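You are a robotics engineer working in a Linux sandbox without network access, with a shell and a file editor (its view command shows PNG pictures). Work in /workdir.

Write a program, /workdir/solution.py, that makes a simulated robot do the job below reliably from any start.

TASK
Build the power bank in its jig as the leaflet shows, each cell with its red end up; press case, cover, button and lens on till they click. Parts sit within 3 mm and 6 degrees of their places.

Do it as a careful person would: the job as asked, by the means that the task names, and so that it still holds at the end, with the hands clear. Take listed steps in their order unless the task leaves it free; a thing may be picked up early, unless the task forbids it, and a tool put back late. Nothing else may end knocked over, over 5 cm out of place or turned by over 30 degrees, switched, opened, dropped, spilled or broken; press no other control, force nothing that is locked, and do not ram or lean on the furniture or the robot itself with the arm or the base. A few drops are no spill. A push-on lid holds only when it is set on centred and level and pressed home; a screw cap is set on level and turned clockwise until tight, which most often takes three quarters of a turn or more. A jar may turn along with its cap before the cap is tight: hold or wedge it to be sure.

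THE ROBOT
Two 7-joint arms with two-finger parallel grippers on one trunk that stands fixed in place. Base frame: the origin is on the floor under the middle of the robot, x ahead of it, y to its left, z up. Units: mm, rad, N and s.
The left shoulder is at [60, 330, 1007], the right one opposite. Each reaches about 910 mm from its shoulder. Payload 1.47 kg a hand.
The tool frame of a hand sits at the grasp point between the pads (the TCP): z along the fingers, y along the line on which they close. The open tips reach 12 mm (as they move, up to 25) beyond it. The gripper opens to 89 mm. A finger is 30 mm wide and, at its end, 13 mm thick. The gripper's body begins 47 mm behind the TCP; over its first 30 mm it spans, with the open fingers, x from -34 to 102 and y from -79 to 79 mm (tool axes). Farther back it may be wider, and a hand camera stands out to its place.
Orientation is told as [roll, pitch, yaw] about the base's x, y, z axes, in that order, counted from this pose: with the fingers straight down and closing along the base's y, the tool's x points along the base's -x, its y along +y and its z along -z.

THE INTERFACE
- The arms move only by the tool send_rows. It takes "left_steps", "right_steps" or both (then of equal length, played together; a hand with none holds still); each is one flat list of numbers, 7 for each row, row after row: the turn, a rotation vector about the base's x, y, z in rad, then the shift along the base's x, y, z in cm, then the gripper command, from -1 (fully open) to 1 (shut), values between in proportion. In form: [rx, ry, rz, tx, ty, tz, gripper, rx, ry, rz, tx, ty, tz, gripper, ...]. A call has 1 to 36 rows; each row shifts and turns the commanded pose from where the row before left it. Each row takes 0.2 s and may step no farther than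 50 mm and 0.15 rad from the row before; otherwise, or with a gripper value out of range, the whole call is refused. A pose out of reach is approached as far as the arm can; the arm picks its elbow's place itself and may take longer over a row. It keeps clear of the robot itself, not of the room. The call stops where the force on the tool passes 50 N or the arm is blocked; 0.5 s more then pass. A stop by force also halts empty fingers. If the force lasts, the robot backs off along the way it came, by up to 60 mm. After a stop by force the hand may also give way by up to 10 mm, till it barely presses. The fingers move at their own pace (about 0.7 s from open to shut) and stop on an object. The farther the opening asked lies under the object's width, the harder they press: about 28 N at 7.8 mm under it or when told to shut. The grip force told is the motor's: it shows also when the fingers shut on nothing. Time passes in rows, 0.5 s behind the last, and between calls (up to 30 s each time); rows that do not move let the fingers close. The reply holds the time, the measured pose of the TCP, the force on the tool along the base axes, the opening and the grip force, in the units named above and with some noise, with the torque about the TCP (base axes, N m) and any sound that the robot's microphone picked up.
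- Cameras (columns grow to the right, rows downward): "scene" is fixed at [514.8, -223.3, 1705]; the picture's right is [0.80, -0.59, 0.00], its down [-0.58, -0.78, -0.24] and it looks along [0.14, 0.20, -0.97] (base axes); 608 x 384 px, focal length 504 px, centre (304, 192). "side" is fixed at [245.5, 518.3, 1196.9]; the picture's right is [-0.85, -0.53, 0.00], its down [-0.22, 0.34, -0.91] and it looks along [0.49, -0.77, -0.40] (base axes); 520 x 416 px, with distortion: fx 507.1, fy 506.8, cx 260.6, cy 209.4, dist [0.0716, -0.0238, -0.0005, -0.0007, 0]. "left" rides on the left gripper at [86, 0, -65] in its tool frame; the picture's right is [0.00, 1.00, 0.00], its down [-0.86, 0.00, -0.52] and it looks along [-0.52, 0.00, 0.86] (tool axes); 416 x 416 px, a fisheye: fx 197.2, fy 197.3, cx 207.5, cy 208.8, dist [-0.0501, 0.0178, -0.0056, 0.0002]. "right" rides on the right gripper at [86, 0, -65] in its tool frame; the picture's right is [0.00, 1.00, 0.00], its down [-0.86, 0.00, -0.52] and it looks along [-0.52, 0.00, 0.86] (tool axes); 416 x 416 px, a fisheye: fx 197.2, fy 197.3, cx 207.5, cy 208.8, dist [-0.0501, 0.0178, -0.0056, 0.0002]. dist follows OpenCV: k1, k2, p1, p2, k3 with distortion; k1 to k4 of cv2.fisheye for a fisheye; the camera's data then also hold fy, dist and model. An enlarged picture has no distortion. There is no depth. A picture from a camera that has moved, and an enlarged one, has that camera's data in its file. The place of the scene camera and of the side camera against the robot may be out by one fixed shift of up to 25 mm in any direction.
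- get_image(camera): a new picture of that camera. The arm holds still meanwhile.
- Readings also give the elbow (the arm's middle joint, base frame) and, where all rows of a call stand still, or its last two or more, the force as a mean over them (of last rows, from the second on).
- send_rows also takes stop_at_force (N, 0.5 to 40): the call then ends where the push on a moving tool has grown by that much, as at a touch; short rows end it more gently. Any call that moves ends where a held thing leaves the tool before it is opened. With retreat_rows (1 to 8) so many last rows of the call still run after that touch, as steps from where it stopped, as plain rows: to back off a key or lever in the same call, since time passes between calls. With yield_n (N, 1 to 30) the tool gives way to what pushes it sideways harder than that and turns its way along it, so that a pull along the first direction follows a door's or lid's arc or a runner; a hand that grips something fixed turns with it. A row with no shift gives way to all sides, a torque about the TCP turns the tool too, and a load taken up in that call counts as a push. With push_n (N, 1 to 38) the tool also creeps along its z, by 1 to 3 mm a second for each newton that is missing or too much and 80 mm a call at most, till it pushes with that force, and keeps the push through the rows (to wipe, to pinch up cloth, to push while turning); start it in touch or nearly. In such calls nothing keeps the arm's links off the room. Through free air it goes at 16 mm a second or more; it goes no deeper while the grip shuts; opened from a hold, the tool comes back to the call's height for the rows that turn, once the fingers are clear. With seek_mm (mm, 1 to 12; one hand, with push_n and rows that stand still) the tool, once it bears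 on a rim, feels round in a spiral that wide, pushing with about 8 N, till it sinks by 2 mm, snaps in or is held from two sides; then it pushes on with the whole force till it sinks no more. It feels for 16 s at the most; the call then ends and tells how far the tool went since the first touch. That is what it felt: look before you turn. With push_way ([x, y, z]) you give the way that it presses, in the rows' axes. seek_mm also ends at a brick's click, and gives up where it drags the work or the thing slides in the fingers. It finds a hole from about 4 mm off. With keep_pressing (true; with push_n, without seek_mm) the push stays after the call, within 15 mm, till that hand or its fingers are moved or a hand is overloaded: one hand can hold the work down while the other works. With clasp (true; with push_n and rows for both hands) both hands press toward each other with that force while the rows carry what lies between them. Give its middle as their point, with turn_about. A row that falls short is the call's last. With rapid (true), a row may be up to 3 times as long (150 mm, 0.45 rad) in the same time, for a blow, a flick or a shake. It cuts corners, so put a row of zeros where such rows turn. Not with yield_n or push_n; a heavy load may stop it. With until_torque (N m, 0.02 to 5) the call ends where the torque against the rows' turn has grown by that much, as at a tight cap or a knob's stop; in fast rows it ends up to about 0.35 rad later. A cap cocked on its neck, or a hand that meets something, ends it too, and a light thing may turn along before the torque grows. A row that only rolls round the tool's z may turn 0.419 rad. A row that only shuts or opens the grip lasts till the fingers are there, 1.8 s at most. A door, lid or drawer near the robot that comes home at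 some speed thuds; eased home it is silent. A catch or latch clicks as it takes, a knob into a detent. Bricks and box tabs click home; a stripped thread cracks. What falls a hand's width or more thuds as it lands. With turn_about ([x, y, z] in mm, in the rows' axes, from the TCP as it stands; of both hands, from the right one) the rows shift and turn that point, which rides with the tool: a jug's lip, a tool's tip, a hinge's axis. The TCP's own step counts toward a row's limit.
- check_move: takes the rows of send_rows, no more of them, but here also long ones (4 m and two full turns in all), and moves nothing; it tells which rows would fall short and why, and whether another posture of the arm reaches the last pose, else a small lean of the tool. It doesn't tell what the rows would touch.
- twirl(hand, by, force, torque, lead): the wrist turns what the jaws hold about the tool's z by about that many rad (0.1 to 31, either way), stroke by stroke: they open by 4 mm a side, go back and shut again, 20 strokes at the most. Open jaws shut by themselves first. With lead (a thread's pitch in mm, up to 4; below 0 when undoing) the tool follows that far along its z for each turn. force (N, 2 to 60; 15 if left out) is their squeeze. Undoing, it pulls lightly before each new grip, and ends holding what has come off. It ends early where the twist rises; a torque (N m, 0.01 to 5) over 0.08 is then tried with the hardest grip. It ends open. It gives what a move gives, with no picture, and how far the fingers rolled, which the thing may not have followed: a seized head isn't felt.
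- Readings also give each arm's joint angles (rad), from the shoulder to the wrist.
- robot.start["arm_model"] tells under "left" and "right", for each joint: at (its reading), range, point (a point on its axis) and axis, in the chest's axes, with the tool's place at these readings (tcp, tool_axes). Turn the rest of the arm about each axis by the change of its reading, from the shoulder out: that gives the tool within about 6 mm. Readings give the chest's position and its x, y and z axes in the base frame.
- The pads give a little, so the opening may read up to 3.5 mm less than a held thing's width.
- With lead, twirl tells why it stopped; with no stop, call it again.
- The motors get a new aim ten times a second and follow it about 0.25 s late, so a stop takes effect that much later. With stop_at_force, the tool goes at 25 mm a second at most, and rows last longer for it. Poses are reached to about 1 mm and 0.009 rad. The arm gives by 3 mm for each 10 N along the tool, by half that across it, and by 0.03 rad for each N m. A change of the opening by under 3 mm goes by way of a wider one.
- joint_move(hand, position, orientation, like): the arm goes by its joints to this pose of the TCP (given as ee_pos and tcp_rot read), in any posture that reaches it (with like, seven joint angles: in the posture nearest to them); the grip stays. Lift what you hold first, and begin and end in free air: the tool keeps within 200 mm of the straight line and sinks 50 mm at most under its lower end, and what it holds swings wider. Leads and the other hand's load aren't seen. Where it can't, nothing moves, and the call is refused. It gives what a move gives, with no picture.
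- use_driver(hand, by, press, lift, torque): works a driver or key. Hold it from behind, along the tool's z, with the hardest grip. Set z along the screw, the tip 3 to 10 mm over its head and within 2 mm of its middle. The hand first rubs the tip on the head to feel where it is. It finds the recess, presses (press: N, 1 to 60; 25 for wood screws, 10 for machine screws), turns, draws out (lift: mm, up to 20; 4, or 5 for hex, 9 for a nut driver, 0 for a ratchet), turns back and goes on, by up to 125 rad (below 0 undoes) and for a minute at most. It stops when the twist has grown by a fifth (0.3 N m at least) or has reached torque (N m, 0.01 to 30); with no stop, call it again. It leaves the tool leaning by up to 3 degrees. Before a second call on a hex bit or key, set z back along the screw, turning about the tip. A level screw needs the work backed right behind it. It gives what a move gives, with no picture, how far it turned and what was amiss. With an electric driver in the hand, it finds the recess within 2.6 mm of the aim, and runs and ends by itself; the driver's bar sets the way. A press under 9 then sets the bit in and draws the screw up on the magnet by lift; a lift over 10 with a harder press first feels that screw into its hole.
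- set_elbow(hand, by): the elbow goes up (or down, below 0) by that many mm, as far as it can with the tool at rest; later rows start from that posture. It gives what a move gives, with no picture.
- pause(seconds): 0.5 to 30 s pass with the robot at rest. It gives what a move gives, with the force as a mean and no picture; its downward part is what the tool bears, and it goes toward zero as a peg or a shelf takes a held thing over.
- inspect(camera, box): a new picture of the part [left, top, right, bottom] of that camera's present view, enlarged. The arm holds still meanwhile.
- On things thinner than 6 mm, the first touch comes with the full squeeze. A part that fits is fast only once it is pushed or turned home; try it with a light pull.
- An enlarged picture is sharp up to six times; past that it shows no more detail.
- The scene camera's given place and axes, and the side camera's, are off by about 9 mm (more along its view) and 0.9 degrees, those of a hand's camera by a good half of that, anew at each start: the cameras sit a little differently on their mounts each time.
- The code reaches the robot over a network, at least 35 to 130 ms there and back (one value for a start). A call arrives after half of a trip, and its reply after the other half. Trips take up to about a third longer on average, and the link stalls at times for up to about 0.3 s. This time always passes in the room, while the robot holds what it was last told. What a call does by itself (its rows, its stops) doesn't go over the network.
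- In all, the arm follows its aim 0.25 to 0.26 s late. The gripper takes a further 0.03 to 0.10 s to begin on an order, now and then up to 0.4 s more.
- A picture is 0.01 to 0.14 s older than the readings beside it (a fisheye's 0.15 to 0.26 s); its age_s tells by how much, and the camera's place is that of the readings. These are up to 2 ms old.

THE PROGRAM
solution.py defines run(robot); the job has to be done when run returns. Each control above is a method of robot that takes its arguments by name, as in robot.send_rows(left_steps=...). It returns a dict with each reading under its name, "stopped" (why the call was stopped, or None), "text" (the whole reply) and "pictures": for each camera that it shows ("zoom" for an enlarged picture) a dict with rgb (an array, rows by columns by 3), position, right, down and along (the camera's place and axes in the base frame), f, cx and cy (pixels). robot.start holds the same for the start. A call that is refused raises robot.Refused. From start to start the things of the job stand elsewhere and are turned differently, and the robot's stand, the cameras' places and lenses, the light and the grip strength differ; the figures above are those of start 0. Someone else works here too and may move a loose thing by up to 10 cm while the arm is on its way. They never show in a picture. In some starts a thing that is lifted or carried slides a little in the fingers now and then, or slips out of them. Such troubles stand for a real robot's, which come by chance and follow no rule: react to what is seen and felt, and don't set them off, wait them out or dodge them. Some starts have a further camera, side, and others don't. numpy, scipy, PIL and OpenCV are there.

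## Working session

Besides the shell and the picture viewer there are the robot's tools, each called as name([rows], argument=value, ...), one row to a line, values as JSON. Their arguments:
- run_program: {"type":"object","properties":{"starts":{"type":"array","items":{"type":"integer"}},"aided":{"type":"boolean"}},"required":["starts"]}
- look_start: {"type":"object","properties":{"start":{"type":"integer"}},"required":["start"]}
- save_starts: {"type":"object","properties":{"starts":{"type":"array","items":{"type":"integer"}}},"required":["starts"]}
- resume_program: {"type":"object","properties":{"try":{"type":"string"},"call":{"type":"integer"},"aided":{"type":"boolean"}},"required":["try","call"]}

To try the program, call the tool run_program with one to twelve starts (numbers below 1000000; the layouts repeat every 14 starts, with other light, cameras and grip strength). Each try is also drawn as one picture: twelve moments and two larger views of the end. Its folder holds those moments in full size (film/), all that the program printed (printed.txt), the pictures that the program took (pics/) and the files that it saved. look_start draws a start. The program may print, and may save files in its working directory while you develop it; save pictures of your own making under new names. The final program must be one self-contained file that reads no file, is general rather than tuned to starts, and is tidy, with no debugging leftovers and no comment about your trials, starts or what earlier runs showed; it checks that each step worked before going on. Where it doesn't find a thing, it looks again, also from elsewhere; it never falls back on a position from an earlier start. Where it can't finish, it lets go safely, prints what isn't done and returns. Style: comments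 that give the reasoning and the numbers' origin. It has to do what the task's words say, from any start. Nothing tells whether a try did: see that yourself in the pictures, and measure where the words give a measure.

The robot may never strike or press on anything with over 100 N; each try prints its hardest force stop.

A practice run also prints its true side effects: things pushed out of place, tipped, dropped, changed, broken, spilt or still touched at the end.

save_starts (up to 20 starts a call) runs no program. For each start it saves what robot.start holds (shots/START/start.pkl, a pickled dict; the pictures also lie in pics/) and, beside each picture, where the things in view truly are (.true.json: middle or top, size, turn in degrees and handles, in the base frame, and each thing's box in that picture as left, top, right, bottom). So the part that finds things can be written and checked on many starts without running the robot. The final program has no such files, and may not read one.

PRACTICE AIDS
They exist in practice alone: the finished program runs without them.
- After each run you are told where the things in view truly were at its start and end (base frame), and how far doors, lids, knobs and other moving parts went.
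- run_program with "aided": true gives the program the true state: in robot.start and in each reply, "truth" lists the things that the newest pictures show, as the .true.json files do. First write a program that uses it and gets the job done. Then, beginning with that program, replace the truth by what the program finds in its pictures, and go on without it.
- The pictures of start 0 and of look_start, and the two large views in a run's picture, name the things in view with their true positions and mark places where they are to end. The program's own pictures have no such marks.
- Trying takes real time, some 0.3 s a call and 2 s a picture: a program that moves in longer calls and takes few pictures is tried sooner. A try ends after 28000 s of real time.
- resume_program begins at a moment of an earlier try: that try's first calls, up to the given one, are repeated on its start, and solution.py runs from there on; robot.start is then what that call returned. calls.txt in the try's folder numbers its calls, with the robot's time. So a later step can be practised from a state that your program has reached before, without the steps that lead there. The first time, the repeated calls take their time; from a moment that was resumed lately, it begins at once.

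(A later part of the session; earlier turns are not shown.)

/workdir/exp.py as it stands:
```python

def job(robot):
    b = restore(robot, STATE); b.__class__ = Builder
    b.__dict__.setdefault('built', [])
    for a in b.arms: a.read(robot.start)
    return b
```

```bash
cd /workdir && ls && wc -l src/* && cat build.sh bx.sh
```

```text
V9.pkl
build.sh
bx.sh
cal0.py
cal1.py
cal_s0.pkl
d1.py
d10.py
d11.py
d12.py
d13.py
d2.py
d3.py
d4.py
d5.py
d6.py
d7.py
d8.py
d9.py
dev0.py
e1.py
e2.py
ed.py
exp.py
fo.py
harness.py
lay.py
lib.py
m1.py
mont.py
ortho.py
pics
refit.py
runs
shots
solution.py
src
src_027
st.py
start0
sv.py
t1.py
t10.py
t11.py
t12.py
t13.py
t14.py
t15.py
t16.py
t17.py
t18.py
t19.py
t2.py
t20.py
t21.py
t22.py
t23.py
t24.py
t3.py
t4.py
t5.py
t6.py
t7.py
t8.py
t9.py
vt.py
   88 src/00_head.py
  127 src/10_parts.py
  285 src/20_vision.py
  131 src/25_gripper.py
  191 src/30_arm.py
  314 src/40_bench.py
  280 src/50_handling.py
  167 src/60_job.py
 1583 total
#!/bin/bash
# build.sh            -> clean solution.py (DEV lines stripped)
# build.sh dev        -> whole job with the dev harness
# build.sh file [pkl] -> library + harness + file (+ STATE blob)
cd /workdir
cat src/*.py | grep -v '# DEV$' > lib.py
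if [ -z "$1" ]; then cp lib.py solution.py
elif [ "$1" = dev ]; then cat src/*.py harness.py > solution.py
else cat src/*.py harness.py "$1" > solution.py; fi
if [ -n "$2" ]; then echo "STATE = '$(base64 -w0 $2)'" >> solution.py; fi
python3 -c "import ast;ast.parse(open('solution.py').read());ast.parse(open('lib.py').read())"
#!/bin/bash
cd /workdir; cat exp.py $1 > /tmp/dev_cat.py; ./build.sh /tmp/dev_cat.py $2
```

```bash
cd /workdir && cat src/00_head.py src/10_parts.py
```

```text
"""Builds the eight-cell power bank in its jig.

Lengths are in mm and angles in degrees unless a name says otherwise. A pose is a 4x4 matrix.
A part's frame sits in the middle of its top face, x along its length, z up.
"""
import functools
import itertools
import re

import cv2
import numpy as np
from scipy import fft, ndimage
from scipy.optimize import least_squares
from scipy.spatial.transform import Rotation


class Failure(Exception):
    """A step can't be done."""


class Miss(Failure):
    """An attempt went wrong; another may succeed."""


# ------------------------------------------------------------------------------------ geometry

def pose(position=(0, 0, 0), axes=np.eye(3)):
    T = np.eye(4)
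    T[:3, :3], T[:3, 3] = axes, position
    return T


def shift(x=0.0, y=0.0, z=0.0):
    return pose((x, y, z))


def turn(axis, degrees):
    return pose(axes=Rotation.from_euler(axis, degrees, degrees=True).as_matrix())


def nudge(six):
    """The pose for three shifts and a rotation vector (rad)."""
    return pose(six[:3], Rotation.from_rotvec(six[3:]).as_matrix())


def six_of(T):
    return np.r_[T[:3, 3], Rotation.from_matrix(T[:3, :3]).as_rotvec()]


def inverse(T):
    return pose(-T[:3, :3].T @ T[:3, 3], T[:3, :3].T)


def carry(T, points):
    return np.asarray(points) @ T[:3, :3].T + T[:3, 3]


def yaw_of(T):
    return np.degrees(np.arctan2(T[1, 0] - T[0, 1], T[0, 0] + T[1, 1]))


def tilt_of(T):
    return np.degrees(np.arccos(min(1.0, abs(T[2, 2]))))


def level(x, y, z, yaw=0.0):
    return shift(x, y, z) @ turn('z', yaw)


def wrap(degrees, period=360.0):
    return (degrees + period / 2) % period - period / 2


def norm(v, axis=-1):
    return np.linalg.norm(v, axis=axis)


def unit(v):
    return v / np.maximum(np.linalg.norm(v, axis=-1, keepdims=True), 1e-9)


def gap(A, B):
    return norm(A[:3, 3] - B[:3, 3])


def corners(low, high):
    return np.array(list(itertools.product(*zip(low, high))), float)


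# --------------------------------------------------------------------------------------- parts
# Sizes and colours are those of the product's parts, measured in enlarged hand-camera pictures.

MAT, METAL, DARK = (178, 125, 125), (225, 220, 205), (62, 60, 55)
PITCH = 21.5
CELL_PLACES = [(x * PITCH, y * PITCH) for y in (0.5, -0.5) for x in (-1.5, -0.5, 0.5, 1.5)]


class Patch:
    """A rounded rectangle on a part's top face: a mark of that colour, or a hole if it has none.

    z is the height of its edge over the face. Only a sharp patch serves for exact measuring.
    """

    def __init__(self, at, size, corner=None, colour=None, z=0.0, sharp=True):
        self.at, self.half = np.array(at, float), np.ones(2) * size / 2
        self.corner = min(self.half) if corner is None else corner
        self.colour, self.z, self.sharp = colour, z, sharp

    def distance(self, xy):
        q = abs(xy - self.at) - self.half + self.corner
        return norm(np.maximum(q, 0)) + np.minimum(q.max(-1), 0) - self.corner

    def rim(self):
        """Points on the edge, 1.5 mm apart, and the outward normals there."""
        core = self.half - self.corner
        arc = max(1, round(self.corner * np.pi / 2 / 1.2))
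        points, normals = [], []
        for quarter in range(4):
            for angle in (quarter + (np.arange(arc) + 0.5) / arc) * np.pi / 2:
                normals.append(np.array([np.cos(angle), np.sin(angle)]))
                points.append(np.sign(normals[-1]) * core + self.corner * normals[-1])
            out = np.array([(1, 0), (0, 1), (-1, 0), (0, -1)][quarter], float)
            reach = core @ abs(out[::-1])
            for along in np.linspace(-reach, reach, int(reach / 0.75) + 2)[1:-1]:
                normals.append(out)
                points.append(out * self.half + along * out[::-1])
        return np.c_[self.at + points, np.full(len(points), self.z)], np.c_[normals, np.zeros(len(points))]


class Shape:
    """A part as the cameras see it: a block with marks and holes, the same after `period` degrees.

    face: the size of the coloured face, where a rim in the walls' colour lies round it.
    foot: how far under the face the colour ends where a wall faces the camera; None leaves such edges out.
    depth: of its holes. funnel: width and depth of the chamfer round them. rise: how far pins or ports stand over the face.
    """

    def __init__(self, name, size, corner, colour, patches=(), period=180, face=None, foot=None, wall=None,
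                 depth=None, rise=0.0, funnel=None):
        self.name, self.size, self.colour, self.period = name, np.array(size, float), colour, period
        self.height, self.patches, self.foot, self.rise, self.funnel = size[2], list(patches), foot, rise, funnel
        self.depth, self.round = self.height if depth is None else depth, corner is None
        self.wall = 0.75 * np.array(colour) if wall is None else wall
        self.body = Patch((0, 0), size[:2], corner)
        self.outline = self.body if face is None else Patch((0, 0), face)
        points, normals, outer = [], [], []
        for patch in [self.outline] + [p for p in self.patches if p.sharp]:
            rim, out = patch.rim()
            free = np.ones(len(rim), bool)
            for other in self.patches:
                if other is not patch:
                    free &= other.distance(rim[:, :2]) > 0.8
            points.append(rim[free])
            normals.append(out[free] * (1 if patch is self.outline else -1))  # away from the face
            outer += [patch is self.outline] * free.sum()
        self.points, self.normals, self.outer = np.vstack(points), np.vstack(normals), np.array(outer)
        self.face = self.points - 0.9 * self.normals

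    def paint(self, xy, slope):
        """The colours met by rays that cross the top plane at xy and run on by `slope` a mm of depth,
        and how far each ray passes outside the part."""
        outside = np.min([self.body.distance(xy + slope * depth)
                          for depth in np.linspace(0, self.height, 2 + int(self.height / 8))], axis=0)
        on_face = self.outline.distance(xy) < 0
        rgb = np.where(on_face[..., None], self.colour, np.where(outside[..., None] < 0, self.wall, MAT))
        for patch in self.patches:
            inside = patch.distance(xy) < 0
            if patch.colour is None:
                rgb[inside] = 0.7 * np.array(self.wall)
                rgb[inside & (patch.distance(xy + slope * self.depth) < 0)] = 0.55 * np.array(MAT)
            else:
                rgb[inside] = patch.colour
        return rgb, outside


def contacts(diameter):
    strips = [Patch((0, y * PITCH), (3 * PITCH, 4), 0, METAL, sharp=False) for y in (-0.5, 0.5)]
    return strips + [Patch(at, diameter, colour=METAL, z=0.2) for at in CELL_PLACES]


PIN_HOLES = [Patch((x, 0), 4.85) for x in (-PITCH, PITCH)]
PORTS, BUTTON_PLACE, LENS_PLACE = [(-33, -10), (-12, -10)], (12, -10), (33, 0)

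BLUE = Shape('blue contact plate', (87.3, 44.3, 1.6), 2.5, (65, 95, 175), contacts(11.8), foot=0.5)
GREY = Shape('grey cell spacer', (87.9, 45.3, 22), 2.5, (160, 155, 145), [Patch(at, 20.9) for at in CELL_PLACES],
             funnel=(1.17, 1.85))
BLACK = Shape('black cell spacer', (88.4, 45.4, 11), 2, DARK, [Patch(at, 10.8) for at in CELL_PLACES], depth=3, rise=9)
RED = Shape('red contact plate', (85.8, 42.9, 1.6), 2.5, (215, 58, 48), contacts(8.8) + PIN_HOLES, foot=0.2)
YELLOW = Shape('insulating plate', (85.8, 43, 1.6), 2.5, (222, 192, 100), PIN_HOLES, foot=0.2)
BOARD = Shape('power board', (85.8, 43, 1.6), 2.5, (50, 115, 60), period=360, foot=0.2, rise=7.5, patches=PIN_HOLES + [
    *(Patch(at, (14, 7), 0, (200, 200, 210), sharp=False) for at in PORTS),
    Patch(LENS_PLACE, 6, colour=METAL, sharp=False),
    *(Patch(at, size, 0, DARK, sharp=False)
      for at, size in (((-31, 12), 10), ((-9, 11), 10), ((9, 11), (7, 9)), (BUTTON_PLACE, 6)))])
CASE = Shape('orange case', (95.7, 52.8, 74), 4.5, (225, 95, 35), [Patch((0, 0), (89.5, 46.5), 1.5)], wall=(200, 72, 22))
COVER = Shape('top cover', (95.9, 52.7, 6), 4.5, DARK, period=360, depth=2, patches=[
    *(Patch((x, y - 0.3), (14.5, 7.6), 0.5) for x, y in PORTS), Patch(BUTTON_PLACE, 8.7), Patch(LENS_PLACE, 12.7),
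    Patch((-12, 11), (56, 6), 0, (125, 122, 112), sharp=False)])
CELL = Shape('cell', (18.3, 18.3, 0), None, (225, 70, 55), [Patch((0, 0), 7.6, colour=METAL)], period=1,
             face=14.36, foot=0, wall=(25, 130, 110))
BUTTON = Shape('button', (12.6, 12.6, 5), None, (240, 228, 210), period=1, foot=4.8)
LENS = Shape('lens', (18, 18, 0), None, (245, 228, 175), period=1, face=14.5, foot=0, wall=(200, 190, 175))
JIG = Shape('jig', (123.5, 80.5, 8), 6, (185, 135, 80), foot=8.5, patches=[
    Patch((0, 0), (104, 60), 2, DARK, sharp=False), *(Patch((x, 0), 6.5, colour=METAL, z=0.2) for x in (-56, 56))])
COLLAR = Shape('cell holder', (29, 29, 18), None, DARK)
RACK = Shape('cell rack', (186, 86, 4), 5, DARK)
BRACKETS = Shape('jig brackets', (109, 66, 20), 0, DARK)
# A cell that isn't upright. Its frame is in its middle, with x toward the red end.
ROD = Shape('cell', (65, 18.3, 9.15), 0, CELL.wall, period=360, rise=9.15)

# How high each top lies over the mat at the start. Plates lie on 7 mm ribs, on the mat, or askew on both.
LIES = {JIG: 8.0, BLUE: 7.0, GREY: 22.0, CELL: 68.5, BLACK: 11.0, RED: 7.0, YELLOW: 7.0, BOARD: 5.0, CASE: 73.8,
        COVER: 6.0, BUTTON: 7.5, LENS: 8.3}
PLATES = (BLUE, RED, YELLOW, BOARD)
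```

```bash
cd /workdir && cat src/20_vision.py
```

```text
# -------------------------------------------------------------------------------------- vision

def tones(rgb):
    """Two colour ratios and the brightness, as logarithms: a shadow changes only the last.
    The 15 counts keep the grain of black pixels out of the ratios."""
    log = np.log(np.asarray(rgb, np.float32) + 15)
    return np.stack([log[..., 0] - log[..., 1], log[..., 2] - log[..., 1], log.mean(-1)], -1)


def likeness(tone, wanted, spread, light):
    """1 for the wanted tone, falling off with `spread` in colour and `light` in brightness.
    Strong colours pale in a shadow, so they get more room."""
    spread = spread * (1 + 1.2 * norm(wanted[:2]))
    off = (tone - wanted) / (spread, spread, light)
    return np.exp(-0.5 * (off ** 2).sum(-1))


def in_sight(eye, points, blocks):
    """Which of the points no block hides from the eye. A block is (pose, low corner, high corner)."""
    seen = np.ones(np.shape(points)[:-1], bool)
    for T, low, high in blocks:
        start = carry(inverse(T), eye)
        rays = (points - eye) @ T[:3, :3] + 1e-9
        a, b = (low - 1.0 - start) / rays, (high + 1.0 - start) / rays
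        seen &= np.maximum(np.minimum(a, b).max(-1), 0.0) > np.minimum(np.maximum(a, b).min(-1), 1.0)
    return seen


class View:
    """An undistorted picture, its camera's pose, and the blocks that hide a part of it."""

    def __init__(self, picture, tool=None, opening=0.0):
        u, _, vt = np.linalg.svd(np.c_[picture['right'], picture['down'], picture['along']])
        self.camera = pose(picture['position'], u @ vt)
        self.rgb = picture['rgb'].astype(np.float32)
        self.f, self.centre = picture['f'], np.array([picture['cx'], picture['cy']])
        self.tool, self.gains = tool, np.ones(3, np.float32)
        self.blocks = [] if tool is None else [(tool, *box) for box in finger_boxes(opening)]

    def project(self, points):
        local = carry(inverse(self.camera), points)
        return local[..., :2] / np.maximum(local[..., 2:], 1.0) * self.f + self.centre

    def on_plane(self, pixels, z):
        rays = np.c_[(np.reshape(pixels, (-1, 2)) - self.centre) / self.f, np.ones(np.size(pixels) // 2)]
        rays = rays @ self.camera[:3, :3].T
        return self.camera[:3, 3] + rays * (z - self.camera[2, 3]) / rays[:, 2:]

    def colours(self, pixels):
        """The colours at a 2-D array of pixels."""
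        return self.gains * cv2.remap(self.rgb, pixels.astype(np.float32), None, cv2.INTER_LINEAR,
                                      borderMode=cv2.BORDER_REPLICATE)

    def sees(self, points):
        pixels = self.project(points)
        inside = ((pixels > 3) & (pixels < np.array(self.rgb.shape[1::-1]) - 4)).all(-1)
        return inside & in_sight(self.camera[:3, 3], points, self.blocks)


def grid(half_x, half_y, step):
    nx, ny = int(half_x / step), int(half_y / step)
    return step * np.stack(np.meshgrid(np.arange(-nx, nx + 1), np.arange(-ny, ny + 1), indexing='ij'), -1)


def match(view, shape, plane, reach, yaws):
    """Compares the picture with the part as it would look on the mat, its top in that plane and within
    `reach` of the plane's origin. Gives the places tried, and their scores (1 at most) for each yaw."""
    step = 1.0 if shape.round else 3.0 if shape is CASE else 2.0
    margin = 0.0 if shape is CELL else 4.0  # a cell's end is seldom seen against the mat
    eye = carry(inverse(plane), view.camera[:3, 3])
    aside, above = -eye[:2], max(eye[2], 20.0)
    radius = norm(shape.size[:2]) / 2
    stamp = grid(*(np.maximum(radius, (radius * above + abs(aside) * shape.height) / (above + shape.height)) + margin), step)
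    slope = (stamp + aside) / above
    pad = np.array(stamp.shape[:2]) // 2
    area = grid(*((int(reach / step) + pad + 1.5) * step), step)
    points = carry(plane, np.dstack([area, np.zeros(area.shape[:2])]))
    weights = np.array([1, 1, 0.6], np.float32)  # brightness counts less, as shadows change it
    blur = 0.5 * step * view.f / norm(eye)
    sharp, view.rgb = view.rgb, cv2.GaussianBlur(view.rgb, (0, 0), max(blur, 0.3))
    seen = view.sees(points)[..., None].astype(np.float32)
    picture = tones(view.colours(view.project(points))) * weights * seen
    view.rgb = sharp
    size = [fft.next_fast_len(n, True) for n in area.shape[:2]]
    inner = np.array(area.shape[:2]) - 2 * pad

    def spectrum(a):
        return fft.rfft2(a.astype(np.float32), size, axes=(0, 1))

    def correlate(product):
        return fft.irfft2(product, size, axes=(0, 1))[:inner[0], :inner[1]]

    seen_f, picture_f, power_f = spectrum(seen), spectrum(picture), spectrum((picture ** 2).sum(-1, keepdims=True))
    scores = []
    for yaw in yaws:
        axes = turn('z', yaw)[:2, :2]
        rgb, outside = shape.paint(stamp @ axes, slope @ axes)
        mask = (outside < margin)[..., None].astype(np.float32)
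        model = tones(cv2.GaussianBlur(rgb.astype(np.float32), (0, 0), 0.6)) * weights
        model = (model - (model * mask).sum((0, 1)) / mask.sum()) * mask
        mask_f, model_f = spectrum(mask).conj(), spectrum(model).conj()
        count = np.maximum(correlate(seen_f * mask_f)[..., 0], 1)
        picture_sum, model_sum = correlate(picture_f * mask_f), correlate(seen_f * model_f)
        both = correlate((picture_f * model_f).sum(-1)) - (picture_sum * model_sum).sum(-1) / count
        spread = correlate(power_f * mask_f)[..., 0] - (picture_sum ** 2).sum(-1) / count
        # Unlike a plain correlation, this also asks for the right amount of contrast, and what is
        # out of sight earns nothing.
        scores.append(2 * both / (np.maximum(spread, 0) + (model ** 2).sum()))
    return area[pad[0]:pad[0] + inner[0], pad[1]:pad[1] + inner[1]], np.array(scores)


def search(views, shape, plane, reach, yaws=None, count=1):
    """The best `count` (score, pose) for the part in all the pictures. A tall part's looks change with its
    place in a picture, so a wide area is taken in tiles, over which its foot shifts by 10 mm at most."""
    yaws = np.arange(0, shape.period, 7.5) if yaws is None else yaws
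    tiles = int(np.ceil(reach * (shape.height + 1) / (views[0].camera[2, 3] - plane[2, 3] + shape.height) / 10))
    found = []
    for offset in itertools.product(reach * ((2 * np.arange(tiles) + 1) / tiles - 1), repeat=2):
        tile = plane @ shift(*offset)
        places, scores = zip(*(match(view, shape, tile, reach / tiles, yaws) for view in views))
        scores = np.mean(scores, axis=0)
        best = scores.max(0)
        found += [(best[i, j], tile @ level(*places[0][i, j], 0, yaws[scores[:, i, j].argmax()]))
                  for i, j in np.argwhere((best == ndimage.maximum_filter(best, 5)) & (best > 0.1))]
    kept = []
    for score, T in sorted(found, key=lambda item: -item[0]):
        if len(kept) < count and all(gap(T, other) > 12 for _, other in kept):
            kept.append((score, T))
    return kept


def climb(views, shape, score, T):
    """Tilts, raises and lowers a match for as long as that betters its score."""
    for size in (1.0, 1.0, 0.5):
        planes = [T @ shift(z=5 * z) @ turn('x', 16 * x) @ turn('y', 11 * y)
                  for x, y, z in size * np.array(list(itertools.product((0, -1, 1), repeat=3)))]
        score, T = max([(score, T)] + [found for plane in planes for found in search(views, shape, plane, 6, (-4, 0, 4))],
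                       key=lambda item: item[0])
    return score, T


def find_edges(view, shape, T, span):
    """Looks across the part's edges, `span` mm either way, for where its colour ends. Gives the
    model points, the pixels found, the edges' normals in the picture (mm a pixel) and weights."""
    points, normals = shape.points.copy(), shape.normals
    eye = carry(inverse(T), view.camera[:3, 3])
    walled = shape.outer & (((eye - points) * normals).sum(1) > 0)
    points[walled, 2] = -(shape.foot or 0)
    seen = view.sees(carry(T, points + normals)) & view.sees(carry(T, points - normals))
    if shape.foot is None:
        seen &= ~walled
    if seen.sum() < 8:
        return None
    points, normals, walled = points[seen], normals[seen], walled[seen]
    pixels = view.project(carry(T, points))
    along = unit(view.project(carry(T, points + 0.1 * np.cross(normals, (0, 0, 1)))) - pixels)
    across = along[:, ::-1] * (1, -1)
    across *= np.sign(((view.project(carry(T, points + 0.1 * normals)) - pixels) * across).sum(1))[:, None]
    scale = norm(eye - points) / view.f

    # The face's colour in this light, from those of its pixels that may be the part's.
    face = tones(view.colours(view.project(carry(T, shape.face[seen]))[None])[0])
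    own = tones(shape.colour)
    fitting = likeness(face, own, 0.16, 0.9) > 0.3
    if fitting.mean() > 0.15:
        own = np.median(face[fitting], axis=0)

    side = 6  # half pixels on either side of an edge; the pictures blur by about one pixel
    steps = int(span / scale.mean() * 2) + 2 * side
    offsets = np.arange(-steps, steps + 1) / 2
    lines = pixels[:, None] + offsets[:, None] * across[:, None]
    rgb = sum(view.colours(lines + k * along[:, None]) for k in (-1, 0, 1)) / 3
    tone = tones(ndimage.uniform_filter1d(rgb, side - 1, axis=1))
    before, after = np.roll(tone, side // 2 + 1, 1), np.roll(tone, -side // 2 - 1, 1)
    # The jig's wall is much darker than its face, so there only the colour can tell where its foot is.
    shaded = (walled & (shape is JIG))[:, None]
    light = np.where(shaded, 0.12, 0.6)
    contrast = np.hypot(norm((after - before)[..., :2]), light * (after - before)[..., 2])
    response = contrast * np.where(shaded, likeness(before, own, 0.12, 1.5), likeness(before, own, 0.12, 0.5))
    response *= np.exp(-0.5 * (offsets * scale[:, None] / (1.5 * span)) ** 2)
    peak = response[:, 2 * side:-2 * side].argmax(1) + 2 * side
    rows = np.arange(len(points))
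    strength = response[rows, peak]
    for _ in range(2):  # the edge is where the colour is halfway between its two sides
        window = rgb[rows[:, None], peak[:, None] + np.arange(-side, side + 1)]
        first, step = window[:, :2].mean(1), window[:, -2:].mean(1) - window[:, :2].mean(1)
        share = ((window - first[:, None]) * step[:, None]).sum(-1) / ((step ** 2).sum(-1)[:, None] + 1e-6)
        exact = peak + side + 0.5 - np.clip(share, 0, 1).sum(1)
        peak = np.clip(np.round(exact).astype(int), side, 2 * steps - side)
    if shape.funnel:
        # A chamfer shows two edges, either of which may be the stronger; only together are they told apart.
        inner = view.project(carry(T, points + shape.funnel[0] * normals - (0, 0, shape.funnel[1])))
        apart = 2 * np.maximum(((inner - pixels) * across).sum(1), 0)
        fall = -ndimage.gaussian_filter1d(tones(rgb)[..., 2], 1.0, axis=1, order=1)
        second = ndimage.map_coordinates(abs(fall), np.broadcast_arrays(rows[:, None], steps + 2 * offsets + apart[:, None]), order=1)
        both = np.sqrt(np.maximum(fall, 0) * (second + 0.01)) * np.exp(-0.5 * (offsets * scale[:, None] / (1.5 * span)) ** 2)
        peak = both[:, 2 * side:-2 * side].argmax(1) + 2 * side
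        window = both[rows[:, None], peak[:, None] + np.arange(-2, 3)] ** 2 + 1e-12
        hole = ~shape.outer[seen]
        exact[hole] = (peak + window @ np.arange(-2, 3) / window.sum(1))[hole]
        strength[hole] = 6 * both[rows, peak][hole]
    weight = np.clip((strength - 0.05) / 0.12, 0, 1) * np.where(walled, 0.6, 1)
    return points, pixels + (exact - steps)[:, None] / 2 * across, across * scale[:, None], weight


def fit(views, shape, guess, leeway, start=None):
    """Lays the part's edges on those in the pictures. `leeway` tells how far the pose may be from the
    guess: x, y, z (mm) and about x, y, z (degrees), in the part's frame.
    Gives the pose and the share of the edges in sight that were found where it puts them."""
    # A seventh unknown is the part's size in the picture. For a small round part it is left free:
    # glare and blur change it by more than a millimetre of distance does.
    leeway = np.r_[leeway[:3], np.radians(leeway[3:]), 0.1 if shape.round else 1e-5]
    unknowns = np.r_[np.zeros(6) if start is None else six_of(inverse(guess) @ start), 0]
    span, quality = 2.0 if shape.round else 4.0, 0.0
    for width in (span, span, span / 2, 1.0, 1.0):
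        edges = [(view, find_edges(view, shape, guess @ nudge(unknowns[:6]), width)) for view in views]
        edges = [(view, *found) for view, found in edges if found]
        if not edges:
            return guess, 0.0
        weight = np.concatenate([edge[4] for edge in edges])

        def misses(unknowns):
            T, scale = guess @ nudge(unknowns[:6]), (1 + unknowns[6], 1 + unknowns[6], 1)
            return np.concatenate([((view.project(carry(T, points * scale)) - pixels) * across).sum(1)
                                   for view, points, pixels, across, _ in edges])

        for _ in range(4):
            miss = misses(unknowns)
            slopes = np.stack([(misses(unknowns + 1e-4 * row) - miss) / 1e-4 for row in np.eye(7)], 1)
            # Neighbouring points err alike: a picture counts as 30 readings good to 0.15 mm.
            trust = weight / (1 + (miss / (0.35 * width)) ** 2) ** 2 * 30 * len(edges) / len(miss) / 0.15 ** 2
            unknowns -= np.linalg.solve(slopes.T @ (slopes * trust[:, None]) + np.diag(leeway ** -2.0),
                                        slopes.T @ (trust * miss) + unknowns / leeway ** 2)
        pixel = np.concatenate([norm(edge[3]) for edge in edges])
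        quality = np.mean((weight > 0.25) & (abs(misses(unknowns)) < np.maximum(0.5, 0.8 * pixel)))
        quality *= min(1.0, len(weight) / (0.35 * len(shape.points)))
    return guess @ nudge(unknowns[:6]), quality


def teal_map(view, floor):
    """1 where the picture has the cells' teal, -1 where it hasn't, and 0 where known things are in the way.
    Glare pales the teal but hardly changes its ratio of blue to green."""
    tone = tones(cv2.GaussianBlur(view.rgb, (0, 0), 0.7) * view.gains)
    teal = np.clip((-0.2 - tone[..., 0]) / 0.35, 0, 1) * (abs(tone[..., 1] - tones(CELL.wall)[1]) < 0.17)
    pixels = np.indices(teal.shape)[::-1].reshape(2, -1).T
    return ((2 * teal - 1) * view.sees(view.on_plane(pixels, floor)).reshape(teal.shape)).astype(np.float32)


def find_cell(views, spot):
    """Finds a cell at any slant near a spot on the mat: a teal rod with a white band 8 mm from its red end.
    Many rods are tried, and the best are varied by less and less. Gives (score, middle, way to the red end)."""
    random, maps = np.random.default_rng(0), [teal_map(view, spot[2]) for view in views]

    def look(view, teal, points):
        return ndimage.map_coordinates(teal, np.moveaxis(view.project(points), -1, 0)[::-1], order=1)

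    rings = np.r_[-35, np.arange(-30, 21, 5), 24.5, 30, 35][:, None, None]
    angles = np.radians([-90, -65, -30, 0, 30, 65, 90])[:, None]
    radii = np.where(abs(angles) > 1.5, 10.6, 9.15)  # the outermost samples lie beside the rod
    wanted = np.where((abs(rings) > 32) | (rings == 24.5), -1.5, 1.0) * np.ones_like(radii)
    wanted = np.where(radii > 10, -2.0, wanted)[..., 0]

    def scores(rods):
        middles, ways, total = rods[:, None, None, :3], unit(rods[:, None, None, 3:]), 0
        for view, teal in zip(views, maps):
            side = unit(np.cross(ways, middles - view.camera[:3, 3]))
            points = middles + rings * ways + radii * (np.sin(angles) * side + np.cos(angles) * np.cross(ways, side))
            seen = look(view, teal, points)
            # Any empty place has no teal where there should be none, so that alone earns nothing.
            total += (np.where(wanted > 0, seen, np.maximum(seen, 0)) * wanted).sum((1, 2))
        return total / len(views) / wanted[wanted > 0].sum()

    points = spot + random.uniform((-60, -60, 2), (60, 60, 120), (150000, 3))
    seen = np.array([look(view, teal, points) for view, teal in zip(views, maps)])
    points = points[(seen.min(0) > -0.2) & (seen.sum(0) > 1)]
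    if len(points) < 20:
        return 0.0, spot, np.array([0, 0, 1.0])
    a, b = points[random.integers(len(points), size=(2, 3000))]
    rods = np.c_[(a + b) / 2, 30 * unit(a - b + random.normal(0, 1, a.shape))]
    for spread in np.geomspace(5, 0.3, 14):
        best = rods[np.argsort(-scores(rods))[:40]]
        rods = np.repeat(best, 15, axis=0) + random.normal(0, spread, (600, 6))
        rods = np.vstack([best, best * (1, 1, 1, -1, -1, -1), rods])
    return scores(best[:1])[0], best[0, :3], unit(best[0, 3:])
```

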